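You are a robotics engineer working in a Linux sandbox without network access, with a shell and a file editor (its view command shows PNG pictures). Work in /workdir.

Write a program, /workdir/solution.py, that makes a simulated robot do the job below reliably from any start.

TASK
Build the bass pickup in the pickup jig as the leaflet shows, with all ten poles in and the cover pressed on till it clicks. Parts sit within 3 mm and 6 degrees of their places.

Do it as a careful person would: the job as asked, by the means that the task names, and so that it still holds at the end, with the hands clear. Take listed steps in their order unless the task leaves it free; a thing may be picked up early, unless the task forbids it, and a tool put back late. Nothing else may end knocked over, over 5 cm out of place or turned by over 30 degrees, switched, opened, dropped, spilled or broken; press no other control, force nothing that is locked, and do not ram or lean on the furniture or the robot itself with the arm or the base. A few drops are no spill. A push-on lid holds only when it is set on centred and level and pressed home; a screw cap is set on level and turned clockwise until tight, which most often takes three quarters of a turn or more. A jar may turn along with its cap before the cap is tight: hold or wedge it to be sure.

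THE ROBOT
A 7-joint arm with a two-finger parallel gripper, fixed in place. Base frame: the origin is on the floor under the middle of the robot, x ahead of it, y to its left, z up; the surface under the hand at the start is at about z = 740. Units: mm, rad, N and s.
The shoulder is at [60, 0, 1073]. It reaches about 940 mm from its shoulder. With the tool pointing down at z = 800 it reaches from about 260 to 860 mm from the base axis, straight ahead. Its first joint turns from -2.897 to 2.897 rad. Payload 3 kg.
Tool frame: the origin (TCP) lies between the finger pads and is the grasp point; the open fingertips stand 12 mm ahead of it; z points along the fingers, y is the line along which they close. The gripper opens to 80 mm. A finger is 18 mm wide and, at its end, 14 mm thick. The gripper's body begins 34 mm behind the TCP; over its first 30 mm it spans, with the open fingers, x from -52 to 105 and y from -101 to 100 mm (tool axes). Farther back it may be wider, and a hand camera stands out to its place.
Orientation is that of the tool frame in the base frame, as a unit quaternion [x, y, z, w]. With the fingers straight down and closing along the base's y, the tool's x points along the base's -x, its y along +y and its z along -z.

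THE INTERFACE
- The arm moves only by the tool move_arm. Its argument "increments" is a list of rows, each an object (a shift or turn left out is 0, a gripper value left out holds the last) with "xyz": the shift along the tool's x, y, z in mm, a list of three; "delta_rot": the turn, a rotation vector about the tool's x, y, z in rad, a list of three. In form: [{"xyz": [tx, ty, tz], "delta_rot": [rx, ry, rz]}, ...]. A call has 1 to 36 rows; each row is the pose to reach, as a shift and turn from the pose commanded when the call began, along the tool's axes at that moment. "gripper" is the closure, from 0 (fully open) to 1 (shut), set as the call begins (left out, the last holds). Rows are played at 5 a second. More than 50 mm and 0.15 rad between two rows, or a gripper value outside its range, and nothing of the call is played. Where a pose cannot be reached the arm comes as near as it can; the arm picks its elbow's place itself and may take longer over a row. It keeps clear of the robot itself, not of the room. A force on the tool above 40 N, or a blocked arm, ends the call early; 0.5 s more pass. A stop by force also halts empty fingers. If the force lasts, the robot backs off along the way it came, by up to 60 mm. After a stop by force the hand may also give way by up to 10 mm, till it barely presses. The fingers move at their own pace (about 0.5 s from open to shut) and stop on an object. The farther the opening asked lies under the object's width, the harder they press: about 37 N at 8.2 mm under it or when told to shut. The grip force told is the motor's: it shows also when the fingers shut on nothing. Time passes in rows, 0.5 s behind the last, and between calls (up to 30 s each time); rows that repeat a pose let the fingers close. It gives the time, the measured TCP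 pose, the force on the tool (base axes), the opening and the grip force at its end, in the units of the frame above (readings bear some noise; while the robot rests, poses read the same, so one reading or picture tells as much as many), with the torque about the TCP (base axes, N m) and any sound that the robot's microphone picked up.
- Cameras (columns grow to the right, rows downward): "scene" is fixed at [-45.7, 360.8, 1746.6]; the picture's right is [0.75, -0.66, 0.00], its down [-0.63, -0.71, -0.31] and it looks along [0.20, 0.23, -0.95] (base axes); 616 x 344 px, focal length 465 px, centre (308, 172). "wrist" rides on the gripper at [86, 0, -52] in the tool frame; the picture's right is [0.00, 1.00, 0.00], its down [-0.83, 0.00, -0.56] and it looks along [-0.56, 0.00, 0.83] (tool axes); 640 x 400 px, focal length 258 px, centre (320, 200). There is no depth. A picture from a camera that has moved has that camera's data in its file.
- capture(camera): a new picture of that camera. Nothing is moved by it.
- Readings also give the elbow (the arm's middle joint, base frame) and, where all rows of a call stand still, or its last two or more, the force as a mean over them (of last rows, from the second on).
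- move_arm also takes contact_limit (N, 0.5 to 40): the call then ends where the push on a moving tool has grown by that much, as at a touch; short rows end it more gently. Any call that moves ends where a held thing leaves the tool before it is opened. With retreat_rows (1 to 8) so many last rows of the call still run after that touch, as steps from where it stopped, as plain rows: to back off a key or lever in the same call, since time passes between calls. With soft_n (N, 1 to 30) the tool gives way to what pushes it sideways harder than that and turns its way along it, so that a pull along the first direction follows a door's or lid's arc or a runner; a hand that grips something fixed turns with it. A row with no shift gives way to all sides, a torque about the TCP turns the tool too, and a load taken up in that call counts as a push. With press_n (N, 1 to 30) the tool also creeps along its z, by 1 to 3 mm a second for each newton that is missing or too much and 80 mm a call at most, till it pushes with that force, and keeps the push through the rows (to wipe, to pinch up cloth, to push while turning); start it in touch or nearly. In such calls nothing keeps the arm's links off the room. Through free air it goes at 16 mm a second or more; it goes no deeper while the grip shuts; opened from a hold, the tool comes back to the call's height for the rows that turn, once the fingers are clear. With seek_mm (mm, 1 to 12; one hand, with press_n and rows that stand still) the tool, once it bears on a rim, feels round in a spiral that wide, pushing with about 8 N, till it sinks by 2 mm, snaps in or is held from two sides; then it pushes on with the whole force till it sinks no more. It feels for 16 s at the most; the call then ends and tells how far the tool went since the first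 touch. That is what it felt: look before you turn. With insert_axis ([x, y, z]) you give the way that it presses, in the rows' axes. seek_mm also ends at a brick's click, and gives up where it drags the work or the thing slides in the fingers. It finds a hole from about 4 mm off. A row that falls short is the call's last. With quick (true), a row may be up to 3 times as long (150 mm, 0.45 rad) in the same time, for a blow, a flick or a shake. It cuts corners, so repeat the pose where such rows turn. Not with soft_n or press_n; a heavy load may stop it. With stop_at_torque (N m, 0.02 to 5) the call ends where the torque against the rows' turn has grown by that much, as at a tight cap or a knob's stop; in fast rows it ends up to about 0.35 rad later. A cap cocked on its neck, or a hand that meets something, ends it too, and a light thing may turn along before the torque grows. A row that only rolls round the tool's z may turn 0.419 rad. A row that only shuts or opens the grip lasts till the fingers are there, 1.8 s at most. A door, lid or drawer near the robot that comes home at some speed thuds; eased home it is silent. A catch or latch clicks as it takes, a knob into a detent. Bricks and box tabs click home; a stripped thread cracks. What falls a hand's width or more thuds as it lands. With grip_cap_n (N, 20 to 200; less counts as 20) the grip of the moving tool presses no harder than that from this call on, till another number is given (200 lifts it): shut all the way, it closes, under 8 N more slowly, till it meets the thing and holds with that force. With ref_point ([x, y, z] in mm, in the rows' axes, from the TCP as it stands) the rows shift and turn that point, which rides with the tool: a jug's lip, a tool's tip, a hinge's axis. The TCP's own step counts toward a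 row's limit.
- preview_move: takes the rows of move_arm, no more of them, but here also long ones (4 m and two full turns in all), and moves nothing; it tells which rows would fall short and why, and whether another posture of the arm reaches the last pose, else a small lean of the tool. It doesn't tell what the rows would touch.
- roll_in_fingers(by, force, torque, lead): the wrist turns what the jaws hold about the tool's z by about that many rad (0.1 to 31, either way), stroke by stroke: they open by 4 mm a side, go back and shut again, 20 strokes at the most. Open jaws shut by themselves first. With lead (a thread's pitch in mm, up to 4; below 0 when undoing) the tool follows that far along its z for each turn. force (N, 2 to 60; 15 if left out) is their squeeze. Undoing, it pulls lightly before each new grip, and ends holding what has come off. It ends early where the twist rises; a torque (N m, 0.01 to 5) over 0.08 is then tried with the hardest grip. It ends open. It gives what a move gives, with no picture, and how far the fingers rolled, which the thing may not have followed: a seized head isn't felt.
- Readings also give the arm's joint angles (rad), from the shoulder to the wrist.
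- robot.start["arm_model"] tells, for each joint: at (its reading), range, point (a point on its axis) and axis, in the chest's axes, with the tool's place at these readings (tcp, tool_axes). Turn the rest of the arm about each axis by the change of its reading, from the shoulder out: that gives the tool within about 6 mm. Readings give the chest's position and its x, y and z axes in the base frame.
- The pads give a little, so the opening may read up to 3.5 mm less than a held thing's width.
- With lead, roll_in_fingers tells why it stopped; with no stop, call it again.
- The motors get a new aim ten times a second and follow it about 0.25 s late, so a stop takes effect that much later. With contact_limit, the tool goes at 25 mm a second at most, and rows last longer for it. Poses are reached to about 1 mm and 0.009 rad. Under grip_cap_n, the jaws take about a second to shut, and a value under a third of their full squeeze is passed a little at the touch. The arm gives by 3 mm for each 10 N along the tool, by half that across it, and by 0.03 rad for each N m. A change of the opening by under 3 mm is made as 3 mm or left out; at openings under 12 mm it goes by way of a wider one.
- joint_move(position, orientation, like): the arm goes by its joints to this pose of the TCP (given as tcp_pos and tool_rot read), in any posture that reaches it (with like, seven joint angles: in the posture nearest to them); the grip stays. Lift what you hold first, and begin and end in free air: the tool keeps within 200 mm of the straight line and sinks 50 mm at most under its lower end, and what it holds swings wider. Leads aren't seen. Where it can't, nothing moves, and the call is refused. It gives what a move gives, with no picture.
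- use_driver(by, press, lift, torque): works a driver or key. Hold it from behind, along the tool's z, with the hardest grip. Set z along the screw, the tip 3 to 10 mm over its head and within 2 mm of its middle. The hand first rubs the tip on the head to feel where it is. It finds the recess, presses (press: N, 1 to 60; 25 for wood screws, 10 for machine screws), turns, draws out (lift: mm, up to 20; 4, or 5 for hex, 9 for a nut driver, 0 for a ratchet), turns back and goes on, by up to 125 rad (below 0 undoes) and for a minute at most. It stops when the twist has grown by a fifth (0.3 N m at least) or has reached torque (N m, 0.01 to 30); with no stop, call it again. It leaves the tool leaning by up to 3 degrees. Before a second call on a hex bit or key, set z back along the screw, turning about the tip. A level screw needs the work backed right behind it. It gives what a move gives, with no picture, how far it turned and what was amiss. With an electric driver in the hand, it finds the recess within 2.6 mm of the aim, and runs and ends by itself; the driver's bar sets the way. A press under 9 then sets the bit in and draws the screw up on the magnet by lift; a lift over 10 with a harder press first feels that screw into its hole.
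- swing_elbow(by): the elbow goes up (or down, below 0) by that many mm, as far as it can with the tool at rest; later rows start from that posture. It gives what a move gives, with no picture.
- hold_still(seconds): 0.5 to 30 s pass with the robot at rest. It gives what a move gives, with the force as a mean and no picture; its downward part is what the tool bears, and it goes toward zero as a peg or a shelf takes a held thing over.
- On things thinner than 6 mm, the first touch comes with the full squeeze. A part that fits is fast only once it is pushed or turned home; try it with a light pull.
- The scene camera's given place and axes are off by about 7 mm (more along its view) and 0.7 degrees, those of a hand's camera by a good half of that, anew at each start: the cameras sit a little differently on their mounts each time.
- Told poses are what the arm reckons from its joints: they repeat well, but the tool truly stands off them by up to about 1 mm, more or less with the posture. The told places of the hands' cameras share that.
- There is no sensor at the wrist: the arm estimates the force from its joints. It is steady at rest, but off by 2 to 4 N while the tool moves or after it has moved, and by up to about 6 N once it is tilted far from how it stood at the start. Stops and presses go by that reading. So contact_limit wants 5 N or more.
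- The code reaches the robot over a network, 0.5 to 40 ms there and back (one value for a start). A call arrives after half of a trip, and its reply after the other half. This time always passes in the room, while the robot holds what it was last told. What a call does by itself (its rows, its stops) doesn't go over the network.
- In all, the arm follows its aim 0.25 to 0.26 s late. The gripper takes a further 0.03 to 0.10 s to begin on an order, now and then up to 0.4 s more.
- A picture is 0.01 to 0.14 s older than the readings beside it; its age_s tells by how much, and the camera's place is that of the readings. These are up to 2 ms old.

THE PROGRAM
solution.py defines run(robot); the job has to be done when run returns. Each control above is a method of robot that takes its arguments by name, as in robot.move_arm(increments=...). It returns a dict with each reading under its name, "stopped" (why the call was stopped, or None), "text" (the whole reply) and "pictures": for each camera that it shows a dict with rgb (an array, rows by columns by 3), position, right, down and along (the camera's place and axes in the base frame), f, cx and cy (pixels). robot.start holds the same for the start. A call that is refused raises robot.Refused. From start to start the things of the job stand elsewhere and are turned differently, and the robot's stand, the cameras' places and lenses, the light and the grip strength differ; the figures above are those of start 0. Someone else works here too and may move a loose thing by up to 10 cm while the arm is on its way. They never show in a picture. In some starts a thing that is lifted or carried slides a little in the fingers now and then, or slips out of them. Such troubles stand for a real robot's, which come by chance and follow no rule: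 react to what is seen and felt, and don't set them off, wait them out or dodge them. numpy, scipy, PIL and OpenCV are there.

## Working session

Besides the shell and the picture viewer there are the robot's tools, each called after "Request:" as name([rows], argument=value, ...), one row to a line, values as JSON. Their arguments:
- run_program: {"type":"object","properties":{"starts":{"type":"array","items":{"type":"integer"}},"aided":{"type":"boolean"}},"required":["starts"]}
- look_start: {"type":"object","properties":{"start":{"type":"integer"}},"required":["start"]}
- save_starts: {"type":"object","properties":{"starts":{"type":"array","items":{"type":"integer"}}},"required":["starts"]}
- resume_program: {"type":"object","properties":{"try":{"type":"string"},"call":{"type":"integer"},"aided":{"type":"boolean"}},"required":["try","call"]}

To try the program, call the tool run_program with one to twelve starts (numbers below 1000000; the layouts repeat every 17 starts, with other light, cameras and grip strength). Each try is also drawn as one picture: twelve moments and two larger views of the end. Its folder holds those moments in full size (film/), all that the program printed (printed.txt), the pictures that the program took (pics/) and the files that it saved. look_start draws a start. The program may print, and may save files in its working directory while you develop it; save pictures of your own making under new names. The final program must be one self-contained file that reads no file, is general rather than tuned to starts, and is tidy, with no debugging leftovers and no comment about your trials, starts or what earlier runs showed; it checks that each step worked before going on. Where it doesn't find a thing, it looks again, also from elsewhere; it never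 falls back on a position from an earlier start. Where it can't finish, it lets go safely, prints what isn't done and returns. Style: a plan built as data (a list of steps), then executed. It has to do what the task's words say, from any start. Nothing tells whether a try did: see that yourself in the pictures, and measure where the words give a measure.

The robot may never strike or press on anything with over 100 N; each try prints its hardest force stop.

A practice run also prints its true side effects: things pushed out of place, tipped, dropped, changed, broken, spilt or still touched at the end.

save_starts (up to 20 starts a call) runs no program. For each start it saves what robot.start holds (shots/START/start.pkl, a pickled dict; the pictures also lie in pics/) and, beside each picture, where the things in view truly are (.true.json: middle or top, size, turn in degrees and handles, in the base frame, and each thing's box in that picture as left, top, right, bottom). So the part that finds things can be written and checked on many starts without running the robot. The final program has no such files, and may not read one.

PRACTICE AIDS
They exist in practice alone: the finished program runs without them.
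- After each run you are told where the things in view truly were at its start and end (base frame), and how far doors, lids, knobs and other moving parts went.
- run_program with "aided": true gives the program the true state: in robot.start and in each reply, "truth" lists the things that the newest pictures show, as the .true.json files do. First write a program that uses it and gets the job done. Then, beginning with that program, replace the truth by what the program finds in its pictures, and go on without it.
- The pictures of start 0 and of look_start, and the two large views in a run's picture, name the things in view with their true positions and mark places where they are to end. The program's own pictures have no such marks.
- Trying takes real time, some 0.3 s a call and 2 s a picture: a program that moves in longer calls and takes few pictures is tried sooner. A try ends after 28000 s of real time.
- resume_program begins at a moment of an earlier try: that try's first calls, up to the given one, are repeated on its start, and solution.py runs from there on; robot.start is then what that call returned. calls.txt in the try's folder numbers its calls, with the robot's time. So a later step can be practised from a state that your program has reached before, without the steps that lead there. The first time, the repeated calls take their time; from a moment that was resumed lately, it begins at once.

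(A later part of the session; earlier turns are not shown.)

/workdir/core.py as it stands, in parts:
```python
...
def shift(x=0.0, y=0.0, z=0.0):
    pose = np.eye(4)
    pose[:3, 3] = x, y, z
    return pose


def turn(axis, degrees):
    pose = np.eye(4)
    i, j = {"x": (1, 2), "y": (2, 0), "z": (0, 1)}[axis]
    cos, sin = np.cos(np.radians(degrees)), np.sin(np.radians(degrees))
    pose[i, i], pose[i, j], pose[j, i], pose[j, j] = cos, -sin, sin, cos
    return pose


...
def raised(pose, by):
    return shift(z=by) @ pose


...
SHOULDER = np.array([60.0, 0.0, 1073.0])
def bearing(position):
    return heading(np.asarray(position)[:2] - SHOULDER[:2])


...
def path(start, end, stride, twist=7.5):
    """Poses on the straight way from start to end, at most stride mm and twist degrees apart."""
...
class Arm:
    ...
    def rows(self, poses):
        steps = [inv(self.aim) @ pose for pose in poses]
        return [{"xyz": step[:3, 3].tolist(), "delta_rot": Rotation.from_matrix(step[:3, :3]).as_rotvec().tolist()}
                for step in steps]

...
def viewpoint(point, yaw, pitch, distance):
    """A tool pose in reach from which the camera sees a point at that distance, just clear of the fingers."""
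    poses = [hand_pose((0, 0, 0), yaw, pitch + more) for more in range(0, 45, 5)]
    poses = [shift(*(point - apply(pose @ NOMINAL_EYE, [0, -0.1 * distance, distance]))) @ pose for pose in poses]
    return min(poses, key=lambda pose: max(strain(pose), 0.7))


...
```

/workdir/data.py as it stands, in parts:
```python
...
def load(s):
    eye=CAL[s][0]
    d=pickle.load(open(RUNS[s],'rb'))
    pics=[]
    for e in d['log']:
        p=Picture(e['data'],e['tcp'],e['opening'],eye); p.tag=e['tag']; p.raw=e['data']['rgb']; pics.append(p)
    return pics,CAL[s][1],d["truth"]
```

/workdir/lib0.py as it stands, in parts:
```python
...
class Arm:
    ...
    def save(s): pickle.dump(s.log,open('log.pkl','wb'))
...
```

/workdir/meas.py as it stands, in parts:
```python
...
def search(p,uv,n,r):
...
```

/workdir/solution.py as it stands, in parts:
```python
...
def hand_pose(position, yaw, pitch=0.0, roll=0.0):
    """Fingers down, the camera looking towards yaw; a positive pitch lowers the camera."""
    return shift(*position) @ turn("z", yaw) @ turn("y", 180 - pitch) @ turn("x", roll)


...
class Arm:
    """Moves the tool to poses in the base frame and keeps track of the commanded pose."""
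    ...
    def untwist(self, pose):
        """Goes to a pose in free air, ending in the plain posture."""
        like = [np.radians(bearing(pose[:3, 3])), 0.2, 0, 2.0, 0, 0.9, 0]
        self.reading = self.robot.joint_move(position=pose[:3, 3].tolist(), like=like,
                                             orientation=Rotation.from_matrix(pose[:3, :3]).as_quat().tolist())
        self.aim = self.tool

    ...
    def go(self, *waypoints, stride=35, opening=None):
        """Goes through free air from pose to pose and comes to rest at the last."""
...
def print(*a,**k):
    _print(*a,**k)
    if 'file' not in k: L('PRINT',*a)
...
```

View /workdir/runs/027_start73/film.png

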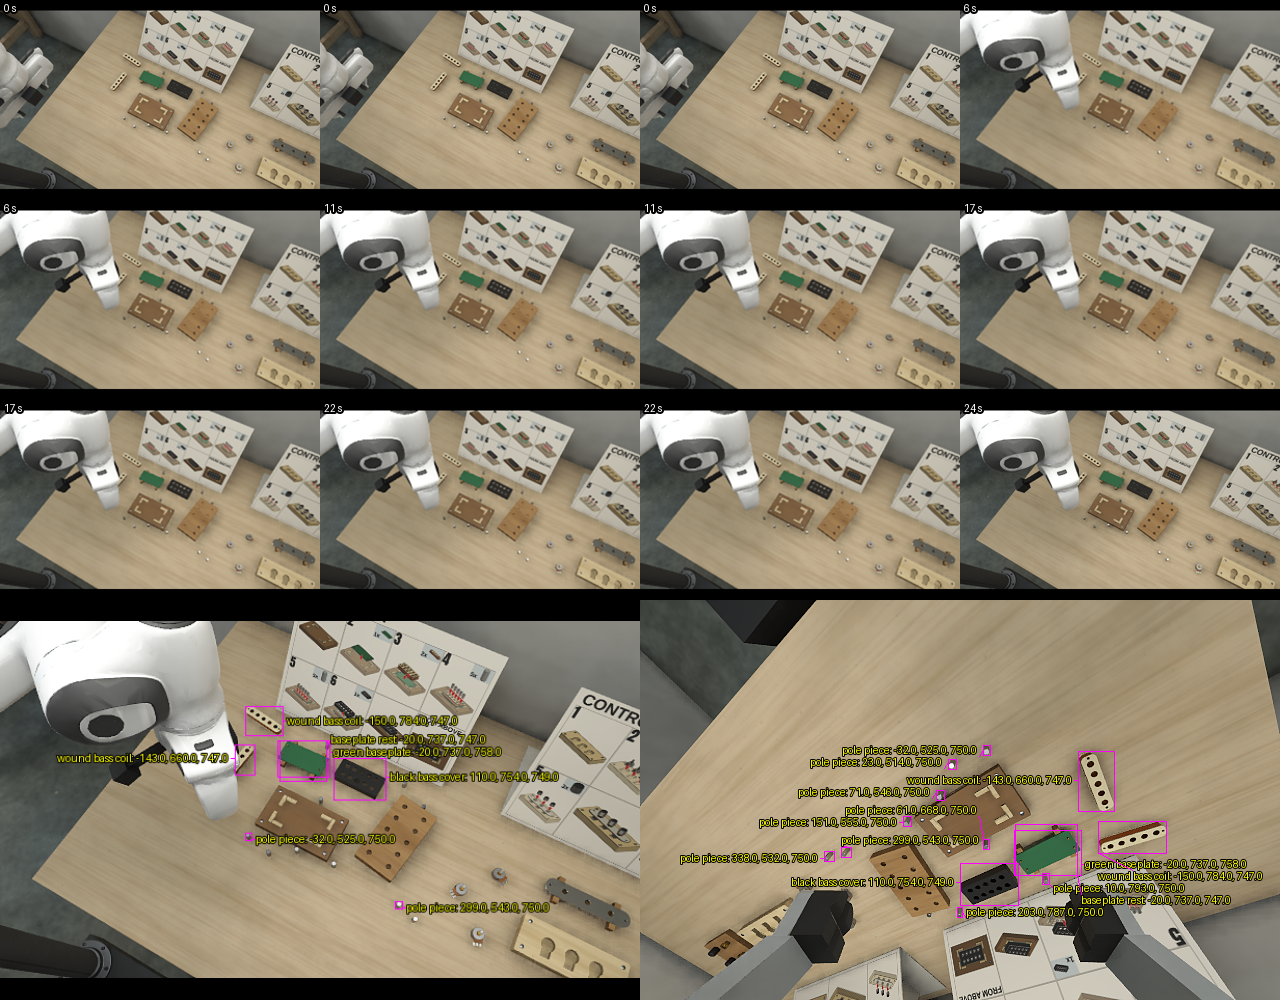

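```bash
cd /workdir; grep -B3 -A3 "robot's body" runs/023_start59/log.txt | cut -c1-260; grep -h "UNTWIST" runs/02[01]*/log.txt | cut -c1-200; for s in runs/0*_start{5,22,39,56}; do echo $s; grep -h "STEP find the jig\|STEP calibrate\|  jig" $s/log.txt | head -3; done 2>/dev/null
```

```text
[ 251.4]    find_jig pic4 share 0.32 d(tool) [-1.2   6.64 -1.13] rot [-0.5  0.6 10.2] at [784.3 -44.8 740.8]
[ 259.9]    find_jig pic5 share 0.05 d(tool) [-3.3   0.77 -0.97] rot [-0.   0.  -1.7] at [-202.4  586.5  740.1]
[ 259.9]    find_jig pic5 share 0.17 d(tool) [-2.92 -3.21  0.75] rot [ 0.  -0.3  0.6] at [-500.6  381.8  738.5]
[ 264.4]    go: [-121.6  295.6 1058.9] yaw77 p-5.7 r-5.5 w80.0 F[-1.4 -0.2  0.3]  ["out of reach, approached as far as the arm can: row 9 (row 9: the arm would meet the robot's body; short by 30.0 mm and 0.087 rad)"]
[ 264.4]    find_jig pic6 share 0.00 d(tool) [0. 0. 0.] rot [ 0.  0. -0.] at [ 210.  -822.9  740. ]
[ 264.4]    find_jig pic6 share 0.00 d(tool) [0. 0. 0.] rot [ 0.  0. -0.] at [ 576.  -684.9  740. ]
[ 264.4] PRINT find the jig: the jig is nowhere to be seen
[ 268.5]    go: [-121.8  295.7 1058.8] yaw77 p-5.8 r-5.5 w80.0 F[-1.3 -0.2  0.3]  ["out of reach, approached as far as the arm can: row 1 (row 1: the arm would meet the robot's body; short by 35.0 mm and 0.07 rad)"]
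[ 268.5]    find_jig pic7 share 0.00 d(tool) [0. 0. 0.] rot [ 0.  0. -0.] at [ 527. -546.  740.]
[ 268.5]    find_jig pic7 share 0.00 d(tool) [0. 0. 0.] rot [ 0.  0. -0.] at [ 893. -408.  740.]
[ 274.2]    arrive: [ 416.9  442.6 1059.3] yaw51 p-15.0 r-0.4 w80.0 F[ 0.  -0.3 -0.8]  []
--
[ 285.8]    find_jig pic10 share 0.17 d(tool) [-5.39  3.02 -2.51] rot [-0.1  0.2  3.2] at [919.8 221.8 741. ]
[ 289.5]    find_jig pic11 share 0.41 d(tool) [ 2.74 -3.39 -9.11] rot [ 0.4 -1.  -0.1] at [ 628.1 -286.9  749.5]
[ 289.5]    find_jig pic11 share 0.26 d(tool) [-2.41  6.89 -1.28] rot [-0.3  0.7 10.1] at [783.4 -45.1 740.6]
[ 297.3]    go: [-226.8  517.6 1056.4] yaw116 p-14.4 r-0.6 w80.0 F[ 0.2 -0.6  0.1] stopped in row 33: the arm was blocked (arm near the robot's ["out of reach, approached as far as the arm can: row 32 (row 32: the arm would meet the robot's body; short by 18.0
[ 297.3] PRINT find the jig: the arm was stopped (stopped in row 33: the arm was blocked (arm near the robot's body); the commanded pose is now the measured one)
[ 308.5]    arrive: [ 603.9 -251.8 1057.1] yaw-25 p-15.0 r-0.3 w80.0 F[-0.2  1.1 -0.1]  []
[ 309.6]    arrive: [ 605.2 -250.2 1058.1] yaw-24 p-15.1 r0.3 w80.0 F[-0.2  1.2 -0.1]  []
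[ 309.6]    find_jig pic12 share 0.53 d(tool) [ 4.77  3.41 -3.94] rot [ 0.4 -0.9 -0.5] at [ 631.1 -277.4  745.1]
--
[ 337.3]    arrive: [ 541.  -251.1 1058. ] yaw-28 p-15.3 r-0.3 w80.0 F[ 0.6  0.  -0.1]  []
[ 337.3]    find_jig pic16 share 0.53 d(tool) [ 5.32  5.18 -4.97] rot [ 0.1 -1.6 -0.2] at [ 629.  -277.6  746.2]
[ 337.3]    find_jig pic16 share 0.25 d(tool) [-0.53  8.87  1.71] rot [0.  0.8 5.9] at [782.1 -42.2 738.2]
[ 345.0]    go: [-234.8  523.1 1056.4] yaw117 p-14.6 r-0.6 w80.0 F[-0.9 -1.2 -1.2]  ["out of reach, approached as far as the arm can: row 32 (row 32: the arm would meet the robot's body; short by 23.0 mm and 0.052 rad)"]
[ 345.0]    find_jig pic17 share 0.20 d(tool) [-0.44 -6.89 -1.2 ] rot [-0.   0.1  0.9] at [-140.2  843.7  741.1]
[ 345.0]    find_jig pic17 share 0.11 d(tool) [ 0.01  4.88 -0.11] rot [-0.  -0.1  4.4] at [-466.4  755.7  740.1]
[ 347.7]    go: [-138.6  345.  1058.3] yaw86 p-7.7 r-5.5 w80.0 F[-0.8  0.4  0. ]  ["out of reach, approached as far as the arm can: row 6 (row 6: the arm would meet the robot's body; short by 4.0 mm and 0.017 rad)"]
[ 347.7]    find_jig pic18 share 0.00 d(tool) [0. 0. 0.] rot [ 0.  0. -0.] at [ 210.  -822.9  740. ]
[ 347.7]    find_jig pic18 share 0.00 d(tool) [0. 0. 0.] rot [ 0.  0. -0.] at [ 576.  -684.9  740. ]
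[ 347.7] PRINT find the jig: the jig is nowhere to be seen
[ 354.9]    go: [ 132.6  137.4 1058.2] yaw46 p-3.7 r-0.7 w80.0 F[ 0.5  0.9 -0.2]  ["out of reach, approached as far as the arm can: row 11 (row 11: the arm would meet the robot's body; short by 33.0 mm and 0.07 rad)"]
[ 354.9]    find_jig pic19 share 0.00 d(tool) [0. 0. 0.] rot [ 0.  0. -0.] at [ 387. -236.  740.]
[ 354.9]    find_jig pic19 share 0.01 d(tool) [4.94 3.28 1.96] rot [0.  0.  0.4] at [445.1  68.6 738.3]
[ 360.0]    arrive: [ 418.3  424.3 1056.2] yaw50 p-15.3 r-0.1 w80.0 F[-0.8  0.2  0.3]  []
--
[ 375.5]    arrive: [ 539.4 -250.6 1057.3] yaw-28 p-14.8 r-0.1 w80.0 F[ 0.   0.4 -1.4]  []
[ 375.5]    find_jig pic23 share 0.40 d(tool) [ 3.39 -2.84 -9.56] rot [ 0.1 -1.1 -0.6] at [ 627.9 -286.1  750.1]
[ 375.5]    find_jig pic23 share 0.23 d(tool) [-2.06  8.99  0.96] rot [0.1 1.  6.1] at [783.6 -42.9 738.5]
[ 383.1]    go: [-199.4  489.8 1058.4] yaw110 p-13.3 r-1.8 w80.0 F[ 0.1 -1.7  0.7] stopped in row 32: the arm was blocked (arm near the robot's ["out of reach, approached as far as the arm can: row 32 (row 32: the arm would meet the robot's body; short by 22.0
[ 383.1] PRINT find the jig: the arm was stopped (stopped in row 32: the arm was blocked (arm near the robot's body); the commanded pose is now the measured one)
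[ 394.4]    arrive: [ 603.5 -252.4 1054.7] yaw-25 p-15.2 r0.1 w80.0 F[-0.7  1.6 -0.3]  []
[ 395.7]    arrive: [ 605.1 -250.2 1057.9] yaw-24 p-15.2 r0.0 w80.0 F[ 0.4 -0.5  0. ]  []
[ 395.7]    find_jig pic24 share 0.54 d(tool) [ 4.13  3.56 -3.27] rot [ 0.4 -0.9 -0.4] at [ 631.6 -277.5  744.2]
--
[ 410.4]    find_jig pic27 share 0.20 d(tool) [-4.06  1.31 -2.67] rot [ 0.  -0.1  3.2] at [918.8 221.8 741.5]
[ 414.1]    find_jig pic28 share 0.45 d(tool) [1.8  2.18 0.17] rot [ 0.4 -0.4 -0.6] at [ 629.3 -279.3  740.3]
[ 414.1]    find_jig pic28 share 0.27 d(tool) [-2.6   6.87 -1.3 ] rot [-0.2  0.5 10.5] at [783.6 -45.2 740.6]
[ 421.8]    go: [-208.3  500.5 1055.6] yaw112 p-13.8 r-1.5 w80.0 F[-1.4 -1.3 -0.9] stopped in row 32: the arm was blocked (arm near the robot's ["out of reach, approached as far as the arm can: row 32 (row 32: the arm would meet the robot's body; short by 15.0
[ 421.8] PRINT find the jig: the arm was stopped (stopped in row 32: the arm was blocked (arm near the robot's body); the commanded pose is now the measured one)
[ 432.8]    arrive: [ 603.  -253.3 1055.4] yaw-25 p-15.1 r0.3 w80.0 F[-1.   0.9 -1.3]  []
[ 434.1]    arrive: [ 606.1 -249.9 1057.7] yaw-25 p-15.0 r-0.2 w80.0 F[ 0.2  0.9 -0.4]  []
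[ 434.1]    find_jig pic29 share 0.48 d(tool) [ 4.81  3.85 -4.14] rot [ 0.2 -0.7 -0.5] at [ 631.4 -277.   745.2]
--
[ 451.1]    find_jig pic32 share 0.26 d(tool) [-10.89   2.96  -7.28] rot [ 0.2 -0.1  3.2] at [944.2 225.  744.2]
[ 454.9]    find_jig pic33 share 0.51 d(tool) [ 5.73  5.37 -5.39] rot [ 0.2 -1.5 -0.1] at [ 628.7 -277.3  746.7]
[ 454.9]    find_jig pic33 share 0.26 d(tool) [-2.39  7.72 -0.57] rot [-0.2  0.9  9.3] at [783.6 -44.3 739.9]
[ 462.6]    go: [-213.9  503.8 1056. ] yaw113 p-14.1 r-1.4 w80.0 F[ 0.5 -0.4  0. ] stopped in row 32: the arm was blocked (arm near the robot's ["out of reach, approached as far as the arm can: row 32 (row 32: the arm would meet the robot's body; short by 20.0
[ 462.6] PRINT find the jig: the arm was stopped (stopped in row 32: the arm was blocked (arm near the robot's body); the commanded pose is now the measured one)
[ 473.7]    arrive: [ 604.4 -252.  1055. ] yaw-25 p-15.0 r0.4 w80.0 F[-0.2 -0.1 -1.4]  []
[ 474.8]    arrive: [ 604.7 -249.6 1058.2] yaw-25 p-14.9 r-0.1 w80.0 F[ 0.1 -0.7 -1.3]  []
[ 474.8]    find_jig pic34 share 0.50 d(tool) [ 4.93  3.7  -4.22] rot [ 0.2 -0.6 -0.5] at [ 631.2 -277.1  745.3]
--
[ 490.1]    find_jig pic37 share 0.26 d(tool) [-10.89   3.04  -7.33] rot [ 0.2 -0.2  3.3] at [944.2 225.  744.3]
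[ 494.0]    find_jig pic38 share 0.34 d(tool) [ 1.08  2.11 -3.44] rot [ 0.  -0.3  2.7] at [ 630.8 -282.1  743.6]
[ 494.0]    find_jig pic38 share 0.29 d(tool) [-2.12  6.39 -1.42] rot [-0.4  0.5 10.6] at [783.  -45.5 740.8]
[ 501.8]    go: [-211.7  502.2 1059.1] yaw113 p-13.9 r-1.4 w80.0 F[-0.5 -0.9 -1.1] stopped in row 32: the arm was blocked (arm near the robot's ["out of reach, approached as far as the arm can: row 32 (row 32: the arm would meet the robot's body; short by 19.0
[ 501.8] PRINT find the jig: the arm was stopped (stopped in row 32: the arm was blocked (arm near the robot's body); the commanded pose is now the measured one)
[ 513.1]    arrive: [ 603.4 -253.2 1054.6] yaw-25 p-15.1 r0.1 w80.0 F[-0.7  0.5 -0.6]  []
[ 514.4]    arrive: [ 605.4 -250.  1057.6] yaw-25 p-15.1 r0.1 w80.0 F[-1.3  0.3 -0.7]  []
[ 514.4]    find_jig pic39 share 0.56 d(tool) [ 4.54  3.55 -3.23] rot [ 0.5 -0.9 -0.4] at [ 631.3 -277.3  744.3]
--
[ 531.8]    find_jig pic42 share 0.20 d(tool) [-1.89  1.49 -1.37] rot [-0.1 -0.1  3.2] at [916.4 221.5 740.8]
[ 535.7]    find_jig pic43 share 0.53 d(tool) [ 5.64  5.17 -5.81] rot [ 0.2 -1.4 -0.2] at [ 628.8 -277.6  747.1]
[ 535.7]    find_jig pic43 share 0.25 d(tool) [-1.56  6.17 -0.48] rot [-0.2  0.5 10.1] at [784.2 -45.3 740.1]
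[ 543.5]    go: [-221.4  512.3 1057.1] yaw115 p-14.3 r-0.7 w80.0 F[-0.8 -0.4 -0.8] stopped in row 33: the arm was blocked (arm near the robot's ["out of reach, approached as far as the arm can: row 32 (row 32: the arm would meet the robot's body; short by 18.0
[ 543.5] PRINT find the jig: the arm was stopped (stopped in row 33: the arm was blocked (arm near the robot's body); the commanded pose is now the measured one)
[ 544.6] PRINT Not done: find the jig; calibrate the wrist camera; stock; lay the baseplate in the jig; set coil 1 on its pins; set coil 2 on its pins; put in pole 1
[ 544.6] cpu 54.517841432000004 pictures 44 calls 88
[ 778.0]   UNTWIST [ 1.45  0.28  0.05  2.06 -0.02  0.81 -0.05] clock: 781.7 tcp_pos: [100.0, 585.3, 940.4] tool_rot: [0.708, -0.706, 0.001, 0.0] ft_force: [-1.3, -
[1051.8]   UNTWIST [ 1.46  0.28  0.04  2.06 -0.02  0.8  -0.06] clock: 1055.1 tcp_pos: [99.8, 585.2, 940.0] tool_rot: [0.708, -0.706, 0.0, 0.0] ft_force: [-0.6, -0.
[ 474.1]   UNTWIST [-0.12  0.12  0.02  2.28 -0.01  0.73 -0.09] clock: 478.1 tcp_pos: [585.2, -48.7, 939.7] tool_rot: [0.0, 1.0, -0.001, 0.0] ft_force: [-0.5, -0.8,
[ 576.9]   UNTWIST [-0.1   0.12  0.01  2.29  0.    0.73 -0.1 ] clock: 579.7 tcp_pos: [585.4, -49.7, 940.1] tool_rot: [-0.002, 1.0, 0.002, 0.002] ft_force: [-0.7, -
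[ 447.4]   UNTWIST [ 1.31  0.29  0.12  2.05 -0.05  0.81 -0.12] clock: 450.9 tcp_pos: [150.4, 584.3, 939.5] tool_rot: [-0.706, 0.708, -0.001, 0.001] ft_force: [-1.2
[ 507.3]   UNTWIST [ 1.3   0.29  0.12  2.04 -0.05  0.81 -0.12] clock: 509.9 tcp_pos: [151.1, 584.4, 940.0] tool_rot: [0.707, -0.707, 0.001, 0.001] ft_force: [-0.1,
[ 398.3]   UNTWIST [ 1.53  0.27  0.06  2.07 -0.02  0.8   0.03] clock: 401.8 tcp_pos: [50.3, 585.6, 940.0] tool_rot: [-0.707, 0.708, 0.001, -0.001] ft_force: [0.4, 
[ 420.2]   UNTWIST [ 1.31  0.29  0.12  2.05 -0.04  0.81 -0.13] clock: 423.7 tcp_pos: [150.8, 584.6, 939.4] tool_rot: [0.708, -0.706, -0.001, -0.001] ft_force: [-0.
[ 515.2]   UNTWIST [ 0.67  0.3   0.02  2.03 -0.01  0.81 -0.08] clock: 518.0 tcp_pos: [518.9, 379.0, 939.9] tool_rot: [-0.381, 0.925, 0.0, 0.001] ft_force: [-0.4, -
[ 825.2]   UNTWIST [ 0.69  0.3  -0.01  2.03  0.    0.81 -0.09] clock: 827.7 tcp_pos: [519.0, 378.8, 939.7] tool_rot: [-0.381, 0.925, 0.0, 0.001] ft_force: [-0.9, -
[ 396.2]   UNTWIST [-0.17  0.14 -0.02  2.26 -0.    0.74 -0.18] clock: 399.0 tcp_pos: [585.5, -100.0, 940.1] tool_rot: [0.005, 1.0, -0.002, 0.0] ft_force: [-0.7, -0
[ 680.0]   UNTWIST [-0.18  0.14 -0.01  2.25 -0.    0.75 -0.18] clock: 682.7 tcp_pos: [585.3, -99.1, 939.9] tool_rot: [0.004, 1.0, -0.002, -0.003] ft_force: [-0.6, 
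[ 970.4]   UNTWIST [-0.18  0.14 -0.01  2.26  0.    0.74 -0.18] clock: 973.0 tcp_pos: [585.5, -99.8, 940.3] tool_rot: [0.003, 1.0, 0.0, 0.002] ft_force: [-0.3, 0.7,
[ 867.0]   UNTWIST [ 1.45  0.27  0.05  2.07 -0.02  0.8  -0.06] clock: 870.7 tcp_pos: [99.7, 585.2, 940.2] tool_rot: [-0.706, 0.708, 0.001, 0.0] ft_force: [1.1, 0.0
runs/010_start5
runs/015_start5
[   0.0] STEP find the jig [0.9 0.  0.  2.3 0.  0.9 0.9]
[   5.6] STEP calibrate the wrist camera [ 1.2  0.4  0.4  1.6 -0.1  1.5  0.1]
runs/0*_start22
runs/018_start39
[   0.0] STEP find the jig [ 1.  -0.4  0.   2.8  0.   0.8  1. ]
[   6.1]   jig [ 51.41 606.47 741.74] 90.10345508710759
[   6.1] STEP calibrate the wrist camera [ 1.3  0.3  0.3  1.7 -0.1  1.4  0.1]
runs/020_start56
[   0.0] STEP find the jig [ 1.1 -0.4  0.7  2.5  0.3  1.   1.5]
[   5.7]   jig [ 48.42 602.69 743.89] 89.86181624851126
[   5.7] STEP calibrate the wrist camera [ 1.   0.3  0.6  1.7 -0.2  1.4  0.1]
```

```bash
cd /workdir; cat build.sh; cat > exp_tw.py <<'EOF'


def run(robot):
    np.set_printoptions(precision=2, suppress=True)
    arm = Arm(robot)
    def show(tag):
        print(tag, np.array(arm.reading["joint angles"]), arm.reading.get("elbow"), arm.reading["tcp_pos"], arm.reading["text"].split("\n")[-1][:150])
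    show("start")
    target = hand_pose([51, 585, 946], 90)
    try:
        arm.untwist(target); show("untwist ok")
    except robot.Refused as e:
        print("refused", e)
    for k in range(2):
        try:
            arm.reading = robot.swing_elbow(by=300); arm.aim = arm.tool; show("swing")
        except robot.Refused as e:
            print("swing refused", e)
    try:
        arm.untwist(target); show("untwist ok")
    except robot.Refused as e:
        print("refused", e)
        arm.go(target); show("went")
        try:
            arm.untwist(target); show("untwist ok")
        except robot.Refused as e:
            print("refused", e)
EOF
./build.sh exp_tw.py; tail -5 solution.py
```

```text
#!/bin/bash
# build.sh [extra files]: core.py = the program, solution.py = program + extras
cd /workdir; cat src/[0-9]_*.py > core.py; cat core.py "$@" > solution.py
        arm.go(target); show("went")
        try:
            arm.untwist(target); show("untwist ok")
        except robot.Refused as e:
            print("refused", e)
```

Request:
resume_program(try="027_start73", call=4)

```text
start 73: the program ran to its end; ended at 11 s after 6 calls; force stops 0; side effects: none; picture: runs/028_start73/film.png
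truly, at the start (base frame, mm): green baseplate middle [-20.0, 737.0, 758.0], turned 2.0 degrees; wound bass coil middle [-150.0, 784.0, 747.0], turned 171.0 degrees; wound bass coil middle [-143.0, 660.0, 747.0], turned -95.0 degrees; pole piece middle [10.0, 793.0, 750.0], turned 172.0 degrees; pole piece middle [299.0, 543.0, 750.0], turned -159.0 degrees; pole piece middle [23.0, 514.0, 750.0], turned -49.0 degrees; pole piece middle [71.0, 546.0, 750.0], turned 26.0 degrees; pole piece middle [338.0, 532.0, 750.0], turned 90.0 degrees; pole piece middle [203.0, 787.0, 750.0], turned -170.0 degrees; pole piece middle [-32.0, 525.0, 750.0], turned -106.0 degrees; pole piece middle [151.0, 555.0, 750.0], turned -169.0 degrees; pole piece middle [61.0, 668.0, 750.0], turned 67.0 degrees; black bass cover middle [110.0, 754.0, 749.0], turned -1.0 degrees
truly, at the end (base frame, mm): green baseplate middle [-20.0, 737.0, 758.0], turned 2.0 degrees; wound bass coil middle [-150.0, 784.0, 747.0], turned 171.0 degrees; wound bass coil middle [-143.0, 660.0, 747.0], turned -95.0 degrees; pole piece middle [10.0, 793.0, 750.0], turned 172.0 degrees; pole piece middle [299.0, 543.0, 750.0], turned -159.0 degrees; pole piece middle [23.0, 514.0, 750.0], turned -49.0 degrees; pole piece middle [71.0, 546.0, 750.0], turned 26.0 degrees; pole piece middle [338.0, 532.0, 750.0], turned 90.0 degrees; pole piece middle [203.0, 787.0, 750.0], turned -170.0 degrees; pole piece middle [-32.0, 525.0, 750.0], turned -106.0 degrees; pole piece middle [151.0, 555.0, 750.0], turned -169.0 degrees; pole piece middle [61.0, 668.0, 750.0], turned 67.0 degrees; black bass cover middle [110.0, 754.0, 749.0], turned -1.0 degrees; baseplate rest middle [-20.0, 737.0, 747.0], turned 2.0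 degrees
start [-0.09 -1.3   1.23  1.98  1.09  1.89  0.02] [-230.0, 103.1, 1183.0] [-39.9, 494.5, 1071.1] chest axes: [[1.0, 0.0, 0.0], [0.0, 1.0, 0.0], [0.0, 0.0, 1.0]]
refused it found no way there; nothing moved
swing [-0.09 -1.3   1.23  1.98  1.09  1.89  0.02] [-230.0, 103.1, 1183.0] [-39.9, 494.5, 1071.1] chest axes: [[1.0, 0.0, 0.0], [0.0, 1.0, 0.0], [0.0, 0.0, 1.0]]
swing [-0.09 -1.3   1.23  1.98  1.09  1.89  0.02] [-230.0, 103.1, 1183.0] [-39.9, 494.5, 1071.1] chest axes: [[1.0, 0.0, 0.0], [0.0, 1.0, 0.0], [0.0, 0.0, 1.0]]
refused it found no way there; nothing moved
went [-0.09 -1.3   1.23  1.98  1.09  1.88  0.01] [-229.0, 103.9, 1183.1] [-38.2, 495.4, 1069.1] chest axes: [[1.0, 0.0, 0.0], [0.0, 1.0, 0.0], [0.0, 0.0, 1.0]]
refused it found no way there; nothing moved
```

Request:
run_program(starts=[73])

```text
start 73: the program ran to its end; ended at 6 s after 6 calls; force stops 0; side effects: none; picture: runs/029_start73/film.png
truly, at the start (base frame, mm): green baseplate middle [-20.0, 737.0, 758.0], turned 2.0 degrees; wound bass coil middle [-150.0, 784.0, 747.0], turned 171.0 degrees; wound bass coil middle [-143.0, 660.0, 747.0], turned -95.0 degrees; pole piece middle [10.0, 793.0, 750.0], turned 172.0 degrees; pole piece middle [299.0, 543.0, 750.0], turned -159.0 degrees; pole piece middle [23.0, 514.0, 750.0], turned -49.0 degrees; pole piece middle [71.0, 546.0, 750.0], turned 26.0 degrees; pole piece middle [338.0, 532.0, 750.0], turned 90.0 degrees; pole piece middle [203.0, 787.0, 750.0], turned -170.0 degrees; pole piece middle [-32.0, 525.0, 750.0], turned -106.0 degrees; pole piece middle [151.0, 555.0, 750.0], turned -169.0 degrees; pole piece middle [61.0, 668.0, 750.0], turned 67.0 degrees; black bass cover middle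 [110.0, 754.0, 749.0], turned -1.0 degrees
truly, at the end (base frame, mm): green baseplate middle [-20.0, 737.0, 758.0], turned 2.0 degrees; wound bass coil middle [-150.0, 784.0, 747.0], turned 171.0 degrees; wound bass coil middle [-143.0, 660.0, 747.0], turned -95.0 degrees; pole piece middle [10.0, 793.0, 750.0], turned 172.0 degrees; pole piece middle [299.0, 543.0, 750.0], turned -159.0 degrees; pole piece middle [23.0, 514.0, 750.0], turned -49.0 degrees; pole piece middle [71.0, 546.0, 750.0], turned 26.0 degrees; pole piece middle [338.0, 532.0, 750.0], turned 90.0 degrees; pole piece middle [203.0, 787.0, 750.0], turned -170.0 degrees; pole piece middle [-32.0, 525.0, 750.0], turned -106.0 degrees; pole piece middle [151.0, 555.0, 750.0], turned -169.0 degrees; pole piece middle [61.0, 668.0, 750.0], turned 67.0 degrees; black bass cover middle [110.0, 754.0, 749.0], turned -1.0 degrees; baseplate rest middle [-20.0, 737.0, 747.0], turned 2.0 degrees; drilled pole block middle [237.0, 669.0, 749.0], turned -10.0 degrees; bass pickup leaflet middle [67.0, 921.0, 873.0], turned 0.0 degrees
start [ 1.11 -0.58  0.91  2.36  0.48  1.21  1.75] [-57.1, -88.9, 1365.0] [-176.2, 370.9, 1090.6] chest axes: [[1.0, -0.0004, 0.0], [0.0004, 1.0, 0.0], [0.0, 0.0, 1.0]]
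refused it found no way there; nothing moved
swing [ 1.11 -0.58  0.91  2.36  0.48  1.21  1.75] [-57.1, -88.9, 1365.0] [-176.3, 370.9, 1090.7] chest axes: [[1.0, 0.0, 0.0], [0.0, 1.0, 0.0], [0.0, 0.0, 1.0]]
swing [ 1.11 -0.58  0.91  2.36  0.48  1.21  1.75] [-57.1, -88.9, 1365.0] [-176.3, 370.9, 1090.6] chest axes: [[1.0, 0.0, 0.0], [0.0, 1.0, 0.0], [0.0, 0.0, 1.0]]
refused it found no way there; nothing moved
went [-0.08 -1.38  1.37  2.13  1.31  1.63 -0.22] [-240.0, 105.1, 1148.3] [-13.0, 524.4, 986.7] chest axes: [[1.0, -0.0001, 0.0], [0.0001, 1.0, 0.0], [0.0, 0.0, 1.0]]
refused it found no way there; nothing moved
```

Request:
look_start(start=73)

```text
clock: 0.0
tcp_pos: [-176.2, 370.9, 1090.6]
tool_rot: [0.0, 1.0, 0.0, 0.0]
ft_force: [0.0, 0.0, 0.0]
wrist_torque: [0.0, 0.0, 0.0]
grip_width: 80.0
grip_force: 0.0
joint angles: [1.108, -0.583, 0.908, 2.36, 0.482, 1.21, 1.745]
elbow: [-57.1, -88.9, 1365.0]
chest position: [0.1, -0.1, 1073.0]
chest axes: [[1.0, -0.0004, 0.0], [0.0004, 1.0, 0.0], [0.0, 0.0, 1.0]]
pictures: runs/030_start73/pics/000_scene.png, runs/030_start73/pics/000_wrist.png
```

```bash
cd /workdir; python - <<'EOF'
import pickle,glob,numpy as np
for k in range(17):
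    s=pickle.load(open(f'shots/{k}/start.pkl','rb'))
    print(k,np.round(s['tcp_pos']),np.round(s['joint angles'],2),np.round(s['elbow']),np.round(s['pictures']['scene']['position']))
print(s.keys()); print(s['arm_model']); print(s['text'])
EOF
grep -h "STEP find the jig" runs/0*/log.txt | sort | uniq | wc -l;  grep "STEP find the jig" runs/0*/log.txt | grep "\[   0.0\]" | sed 's/.*_start//; s/.log.txt.*jig//' | sort -n -u
```

```text
0 [ 394.  284. 1007.] [ 0.69 -0.24  0.02  2.52  0.    0.87  0.7 ] [  62.    3. 1400.] [ -46.  361. 1747.]
1 [ 148.  379. 1010.] [ 1.31 -0.4   0.03  2.66  0.02  0.89  1.33] [  45.  -46. 1396.] [ 368.  298. 1728.]
2 [ 476.  -94. 1013.] [-0.02 -0.3  -0.2   2.54 -0.08  0.89 -0.16] [  45.  -16. 1399.] [ 402.  -81. 1722.]
3 [ 407.   13. 1008.] [ 0.03 -0.55  0.01  2.78  0.    0.91  0.03] [ -35.   -2. 1385.] [ 134. -639. 1349.]
4 [-182.  523. 1028.] [ 2.22  0.13 -0.23  2.02  0.04  0.99  1.98] [   2.  107. 1376.] [  12.  379. 1712.]
5 [374. 416. 996.] [0.92 0.01 0.01 2.26 0.   0.87 0.92] [ 112.   69. 1388.] [  78.  393. 1740.]
6 [ 192.  470. 1061.] [ 1.29 -0.17  0.    2.29  0.    1.02  1.3 ] [  68.   28. 1398.] [ 621. -268. 1419.]
7 [ 127.  472. 1076.] [ 1.33 -0.21  0.1   2.3   0.02  1.06  1.41] [  55.   15. 1399.] [ 526.   73. 1703.]
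8 [ 501.  209. 1026.] [ 0.44 -0.12  0.    2.34  0.    0.93  0.44] [  99.   19. 1397.] [ 406.  -47. 1693.]
9 [-100.  430. 1016.] [ 1.4  -0.22  0.52  2.44  0.14  0.9   1.82] [  19.    6. 1397.] [  -3.  402. 1716.]
10 [-144.  441. 1067.] [ 1.74 -0.18  0.26  2.28  0.05  1.04  1.96] [  36.   17. 1398.] [  49.  294. 1707.]
11 [ 479.  -17. 1064.] [-0.02 -0.38 -0.02  2.49 -0.01  1.03 -0.04] [ 1.900e+01 -1.000e+00  1.397e+03] [ 373.  514. 1677.]
12 [ 473.  107. 1047.] [ 0.24 -0.34  0.02  2.5   0.01  0.98  0.25] [  34.   -5. 1399.] [ 421.  168. 1679.]
13 [216. 331. 985.] [ 1.12 -0.44  0.02  2.76  0.01  0.82  1.12] [  33.  -52. 1394.] [ -96.  422. 1714.]
14 [ 168.  388. 1034.] [ 1.27 -0.39  0.03  2.58  0.01  0.96  1.29] [  45.  -43. 1396.] [ 209.  489. 1650.]
15 [ 271.  362. 1030.] [ 1.03 -0.34  0.01  2.54  0.    0.94  1.04] [  45.  -23. 1398.] [ 207.  315. 1739.]
16 [-50. 408. 987.] [ 1.29 -0.3   0.55  2.59  0.21  0.83  1.67] [  11.  -13. 1396.] [ 248.  390. 1701.]
dict_keys(['stopped', 'text', 'clock', 'tcp_pos', 'tool_rot', 'ft_force', 'wrist_torque', 'grip_width', 'grip_force', 'joint angles', 'elbow', 'chest position', 'chest axes', 'pictures', 'arm_model'])
{'at': [1.28596, -0.30072, 0.55344, 2.58588, 0.21345, 0.82484, 1.67325], 'range': [[-2.86234, 2.86234], [-1.72788, 1.72788], [-2.86234, 2.86234], [0.10472, 3.03687], [-2.86234, 2.86234], [-0.57596, 3.12414], [-3.64774, 2.07694]], 'point': [[60.0, 0.0, 0.0], [60.0, 0.0, 0.0], [33.7, -89.8, 301.8], [10.9, -13.3, 322.6], [-40.8, 319.9, 121.3], [-40.8, 319.9, 121.3], [-49.8, 407.5, 14.3]], 'axis': [[0.0, 0.0, 1.0], [-0.9597, 0.281, 0.0], [-0.0833, -0.2843, 0.9551], [-0.9575, -0.2427, -0.1557], [-0.0749, 0.7308, -0.6784], [-0.9948, -0.102, 0.0], [0.0, 0.0003, -1.0]], 'slides': [False, False, False, False, False, False, False],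 'tcp': [-49.8, 407.5, -85.7], 'tool_axes': [[-1.0, 0.0003, 0.0], [0.0003, 1.0, 0.0003], [0.0, 0.0003, -1.0]]}
clock: 0.0
tcp_pos: [-49.7, 407.5, 987.3]
tool_rot: [0.0, 1.0, 0.0, 0.0]
ft_force: [0.0, 0.0, 0.0]
wrist_torque: [0.0, 0.0, 0.0]
grip_width: 80.1
grip_force: 0.1
joint angles: [1.286, -0.3, 0.553, 2.587, 0.213, 0.826, 1.674]
elbow: [10.9, -13.0, 1395.9]
chest position: [0.1, -0.1, 1073.0]
chest axes: [[1.0, -0.0004, 0.0], [0.0004, 1.0, 0.0], [0.0, 0.0, 1.0]]
49
0 [ 0.7 -0.2  0.   2.5  0.   0.9  0.7]
1
3
4 [ 2.2  0.1 -0.2  2.   0.   1.   2. ]
5 [0.9 0.  0.  2.3 0.  0.9 0.9]
11
14 [ 1.3 -0.4  0.   2.6  0.   1.   1.3]
21 [ 1.1 -0.4  0.5  2.6  0.2  0.9  1.5]
24 [ 0.4 -0.2  0.   2.3  0.   1.1  0.4]
28 [ 0.4 -0.6 -0.   2.7 -0.   1.1  0.3]
36 [ 0.2 -0.3  0.   2.6  0.   0.9  0.2]
37 [-0.1 -0.4 -0.   2.6 -0.   0.9 -0.1]
39 [ 1.  -0.4  0.   2.8  0.   0.8  1. ]
40 [ 1.4 -0.   0.   2.2  0.   1.   1.4]
42 [ 0.1 -0.2  0.   2.5  0.   0.8  0.1]
43 [ 1.4 -0.1  0.1  2.2  0.   1.   1.4]
44 [ 1.1 -0.3  0.4  2.3  0.1  1.1  1.5]
46 [ 0.  -0.5  0.   2.6  0.   1.   0. ]
47 [ 1.2 -0.1  0.   2.3  0.   1.   1.2]
48 [ 1.3 -0.1  0.   2.3  0.   0.9  1.3]
49 [ 0.9 -0.   0.   2.2  0.   0.9  0.9]
50 [ 1.2 -0.5  0.4  2.6  0.2  1.   1.4]
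51 [ 1.1 -0.3  0.5  2.6  0.2  0.8  1.5]
52 [ 0.6 -0.3  0.   2.5  0.   1.   0.6]
53 [-0.8 -0.2 -0.   2.5 -0.   0.8 -0.8]
54 [ 0.3 -0.5  0.   2.8  0.   0.9  0.3]
55 [ 1.8 -0.2  0.2  2.4  0.   1.   2. ]
56 [ 1.1 -0.4  0.7  2.5  0.3  1.   1.5]
57 [ 1.  -0.   0.   2.2  0.   1.   1. ]
58 [ 0.8 -0.3  0.   2.4  0.   1.   0.8]
59 [ 0.7 -0.3  0.   2.5  0.   1.   0.7]
60 [ 1.3 -0.1  0.1  2.4  0.   0.9  1.4]
61 [ 1.3 -0.3  0.1  2.6  0.   0.9  1.4]
62 [ 0.1 -0.8 -0.2  2.7 -0.1  1.1 -0. ]
63 [ 1.5  0.1 -0.   2.2  0.   0.9  1.5]
64 [ 0.9 -0.   0.   2.2  0.   0.9  1. ]
65 [ 0.4 -0.1 -0.5  2.3 -0.1  0.9 -0. ]
66 [ 0.7 -0.1  0.   2.2  0.   1.1  0.7]
67 [ 0.9 -0.   0.   2.2  0.   1.   0.9]
68 [ 1.1 -0.5  0.   2.7  0.   0.9  1.1]
69 [ 0.6 -0.2  0.   2.4  0.   1.   0.6]
70 [ 0.1 -0.1 -0.2  2.3 -0.   0.9 -0.1]
71 [ 0.1 -0.4  0.   2.4  0.   1.1  0.1]
72 [0.8 0.  0.  2.3 0.  0.8 0.8]
73 [ 1.1 -0.6  0.9  2.4  0.5  1.2  1.7]
74 [ 0.3 -0.2  0.   2.5  0.   0.9  0.3]
```

```bash
cd /workdir; python - <<'EOF'
from PIL import Image
a=Image.open('runs/030_start73/pics/000_scene.png').convert('RGB'); b=Image.open('runs/030_start73/pics/000_wrist.png').convert('RGB')
print(a.size,b.size)
W=a.width+b.width; im=Image.new('RGB',(W,max(a.height,b.height))); im.paste(a,(0,0)); im.paste(b,(a.width,0)); im.save('tmp/a.png')
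EOF
cat runs/030_start73/pics/000_scene.json
```

```text
(616, 344) (640, 400)
{"position": [253.0, 302.4, 1682.2], "right": [0.8829, 0.4695, 0.0], "down": [0.4293, -0.8073, -0.4049], "along": [-0.1901, 0.3575, -0.9144], "f": 459.7, "cx": 308.0, "cy": 172.0, "age_s": 0.067}
```

View /workdir/tmp/a.png

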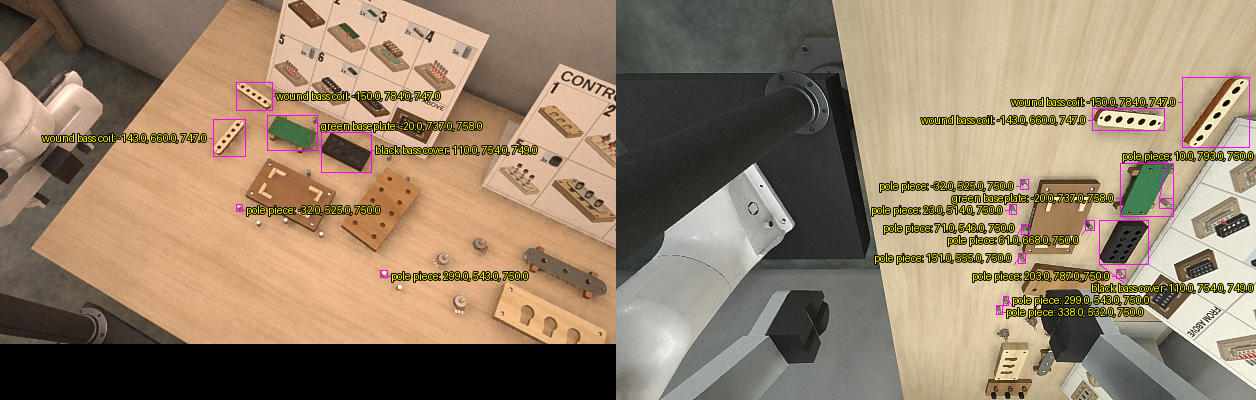

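```bash
cd /workdir; cat runs/030_start73/pics/000_wrist.json; python - <<'EOF'
import json,numpy as np
def ray(f,u,v):
    c=json.load(open(f)); d=np.array(c['along'])+(u-c['cx'])/c['f']*np.array(c['right'])+(v-c['cy'])/c['f']*np.array(c['down'])
    return np.array(c['position']),d/np.linalg.norm(d)
p,d=ray('runs/030_start73/pics/000_wrist.json',797-616,101); q,e=ray('runs/030_start73/pics/000_scene.json',88,326)
A=np.array([d,-e]).T; t=np.linalg.lstsq(A,q-p,rcond=None)[0]; print(p+t[0]*d,q+t[1]*e)
# direction of the mast
p,d=ray('runs/030_start73/pics/000_wrist.json',0,205)
for z in (800,900,1000,1050,1100): print(p+d*(z-p[2])/d[2])
EOF
```

```text
{"position": [-262.4, 370.4, 1143.1], "right": [0.001, 1.0, -0.0001], "down": [0.8264, -0.0008, 0.5629], "along": [0.5629, -0.0006, -0.8264], "f": 257.5, "cx": 320.0, "cy": 200.0, "age_s": 0.089}[-170.78550424  168.13814739  752.59519606] [-164.07356607  179.95433522  748.04966117]
[ -19.30039307 -152.79884045  800.        ]
[-9.01542569e+01 -3.07193566e-01  9.00000000e+02]
[-161.0081208   152.18445331 1000.        ]
[-196.43505274  228.43027675 1050.        ]
[-231.86198467  304.67610019 1100.        ]
```

```bash
cd /workdir; cat > exp_tw.py <<'EOF'


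def run(robot):
    np.set_printoptions(precision=2, suppress=True)
    arm = Arm(robot)
    def show(tag):
        print(tag, np.array(arm.reading["joint angles"]), arm.reading.get("elbow"), arm.reading["tcp_pos"], [l for l in arm.reading["text"].split("\n") if "reach" in l])
    def prev(tag, *waypoints, stride=35, twist=7.5):
        poses = [pose for a, b in zip((arm.aim, *waypoints), waypoints) for pose in path(a, b, stride, twist)]
        print(tag, len(poses), robot.preview_move(increments=arm.rows(poses))["text"][:300].replace("\n", " | "))
    show("start")
    point = np.array([51, 605, 740.])
    view = viewpoint(point, bearing(point), -15, 400)
    print(view[:3, 3])
    about = lambda a: shift(*SHOULDER) @ turn("z", a) @ shift(*-SHOULDER) @ arm.aim
    prev("direct", view)
    prev("direct coarse", view, stride=200, twist=60)
    prev("shift first", shift(*(view - arm.aim)[:3, 3]) @ arm.aim, view)
    prev("arc first", about(-20), about(-40), view)
    prev("down first", raised(arm.aim, -100), view)
    prev("x first", shift(200, 0, 0) @ arm.aim, view)
    for a in (-10, -10, -10, -10):
        arm.go(about(a)); show(f"arc {a}")
    try:
        arm.untwist(view); show("untwist ok")
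    except robot.Refused as e:
        print("refused", e)
        arm.go(view); show("went")
EOF
./build.sh exp_tw.py
```

```text
(no output)
```

Request:
run_program(starts=[73], aided=true)

```text
start 73: the program ran to its end; ended at 9 s after 12 calls; force stops 0; side effects: none; picture: runs/031_start73/film.png
truly, at the start (base frame, mm): green baseplate middle [-20.0, 737.0, 758.0], turned 2.0 degrees; wound bass coil middle [-150.0, 784.0, 747.0], turned 171.0 degrees; wound bass coil middle [-143.0, 660.0, 747.0], turned -95.0 degrees; pole piece middle [10.0, 793.0, 750.0], turned 172.0 degrees; pole piece middle [299.0, 543.0, 750.0], turned -159.0 degrees; pole piece middle [23.0, 514.0, 750.0], turned -49.0 degrees; pole piece middle [71.0, 546.0, 750.0], turned 26.0 degrees; pole piece middle [338.0, 532.0, 750.0], turned 90.0 degrees; pole piece middle [203.0, 787.0, 750.0], turned -170.0 degrees; pole piece middle [-32.0, 525.0, 750.0], turned -106.0 degrees; pole piece middle [151.0, 555.0, 750.0], turned -169.0 degrees; pole piece middle [61.0, 668.0, 750.0], turned 67.0 degrees; black bass cover middle [110.0, 754.0, 749.0], turned -1.0 degrees
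truly, at the end (base frame, mm): green baseplate middle [-20.0, 737.0, 758.0], turned 2.0 degrees; wound bass coil middle [-150.0, 784.0, 747.0], turned 171.0 degrees; wound bass coil middle [-143.0, 660.0, 747.0], turned -95.0 degrees; pole piece middle [10.0, 793.0, 750.0], turned 172.0 degrees; pole piece middle [299.0, 543.0, 750.0], turned -159.0 degrees; pole piece middle [23.0, 514.0, 750.0], turned -49.0 degrees; pole piece middle [71.0, 546.0, 750.0], turned 26.0 degrees; pole piece middle [338.0, 532.0, 750.0], turned 90.0 degrees; pole piece middle [203.0, 787.0, 750.0], turned -170.0 degrees; pole piece middle [-32.0, 525.0, 750.0], turned -106.0 degrees; pole piece middle [151.0, 555.0, 750.0], turned -169.0 degrees; pole piece middle [61.0, 668.0, 750.0], turned 67.0 degrees; black bass cover middle [110.0, 754.0, 749.0], turned -1.0 degrees; baseplate rest middle [-20.0, 737.0, 747.0], turned 2.0 degrees; drilled pole block middle [237.0, 669.0, 749.0], turned -10.0 degrees
start [ 1.11 -0.58  0.91  2.36  0.48  1.21  1.75] [-57.1, -88.9, 1365.0] [-176.2, 370.9, 1090.6] []
[  51.36  580.97 1057.71]
direct 15 would fall short: row 10, 11, 12, 13, 14, 15 (row 10: the arm would meet the robot's body; short by 22.0 mm and 0.122 rad; another posture of the arm reaches the last pose)
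direct coarse 2 would fall short: row 2 (row 2: the arm would meet the robot's body; short by 127.0 mm and 0.663 rad; another posture of the arm reaches the last pose)
shift first 24 would fall short: row 7, 8, 9, 10, 11, 12, 13, 14, 15, 16, 17, 18, 19, 20, 21, 22, 23, 24 (row 7: the arm would meet the robot's body; short by 22.0 mm and 0.0 rad; another posture of the arm reaches the last pose)
arc first 30 would fall short: row 4, 6, 7, 8, 9, 10, 11, 12, 13, 14, 15, 16, 17, 18, 19, 20, 21, 22, 23, 24, 25, 26, 27, 28, 29, 30 (row 4: the arm would meet the robot's body; short by 8.0 mm and 0.017 rad; another posture of the arm reaches the last pose)
down first 18 would fall short: row 13, 14, 15, 16, 17, 18 (row 13: the arm would meet the robot's body; short by 21.0 mm and 0.105 rad; another posture of the arm reaches the last pose)
x first 21 would fall short: row 4, 5, 6, 7, 8, 9, 10, 11, 12, 13, 14, 15, 16, 17, 18, 19, 20, 21 (row 4: the arm would meet the robot's body; short by 11.0 mm and 0.0 rad; another posture of the arm reaches the last pose)
arc -10 [ 0.48 -1.11  1.11  2.3   0.93  1.57  1.39] [-210.0, -59.2, 1246.9] [-107.9, 406.7, 1090.1] []
arc -10 [ 0.1  -1.58  1.02  2.26  1.21  1.99  1.2 ] [-261.7, 38.9, 1113.9] [-58.3, 421.8, 1090.7] ["out of reach, approached as far as the arm can: row 3 (row 3: the arm would meet the robot's body; short by 25.0 mm and 0.052 rad)"]
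arc -10 [-0.05 -1.69  0.97  2.26  1.27  2.1   1.16] [-255.0, 85.0, 1080.9] [-23.2, 428.0, 1090.7] ["out of reach, approached as far as the arm can: row 2 (row 2: the arm would meet the robot's body; short by 15.0 mm and 0.035 rad)"]
arc -10 [-0.05 -1.69  0.97  2.26  1.26  2.1   1.16] [-255.0, 85.0, 1080.9] [-23.5, 428.0, 1090.7] ["out of reach, approached as far as the arm can: row 1 (row 1: the arm would meet the robot's body; short by 25.0 mm and 0.052 rad)"]
refused it found no way there; nothing moved
went [-0.13 -1.4   1.16  2.06  1.14  1.92  0.5 ] [-233.1, 115.0, 1159.2] [2.7, 484.8, 1078.3] ["out of reach, approached as far as the arm can: row 7 (row 7: the arm would meet the robot's body; short by 5.0 mm and 0.052 rad)"]
```

```bash
cd /workdir; cat > exp_tw.py <<'EOF'


def run(robot):
    np.set_printoptions(precision=2, suppress=True)
    arm = Arm(robot)
    def show(tag):
        print(tag, np.array(arm.reading["joint angles"]), arm.reading.get("elbow"), arm.reading["tcp_pos"], [l for l in arm.reading["text"].split("\n") if "reach" in l])
    def prev(*waypoints, stride=45, twist=12):
        poses = [pose for a, b in zip((arm.aim, *waypoints), waypoints) for pose in path(a, b, stride, twist)]
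        text = robot.preview_move(increments=arm.rows(poses[:36]))["text"]
        m = re.search(r"\(row (\d+): ([^;]*)", text)
        return f"{m.group(1)}/{len(poses)}{m.group(2)[-5:]}" if m else f"OK{len(poses)}"
    show("start")
    point = np.array([51, 605, 740.])
    view = viewpoint(point, bearing(point), -15, 400)
    for dz in (-200, -100, 0, 150):
        for dy in (-80, 0, 120, 250):
            print(dz, dy, [prev(shift(dx, dy, dz) @ arm.aim, view) for dx in (-200, -100, 0, 100)])
    for yaw in (-60, 60, 120):
        print("yaw", yaw, prev(arm.aim @ turn("z", -yaw), view))
    for k, (yaw, pitch) in enumerate(((0, 0), (0, 50))):
        pass
    for target in (view, arm.aim, raised(arm.aim, -100), hand_pose([300, 400, 1050], 45)):
        try:
            arm.reading = robot.joint_move(position=target[:3, 3].tolist(), orientation=Rotation.from_matrix(target[:3, :3]).as_quat().tolist())
            arm.aim = arm.tool; show("free joint move")
            break
        except robot.Refused as e:
            print("refused", e)
    print(robot.start["arm_model"]["point"])
EOF
./build.sh exp_tw.py
```

```text
(no output)
```

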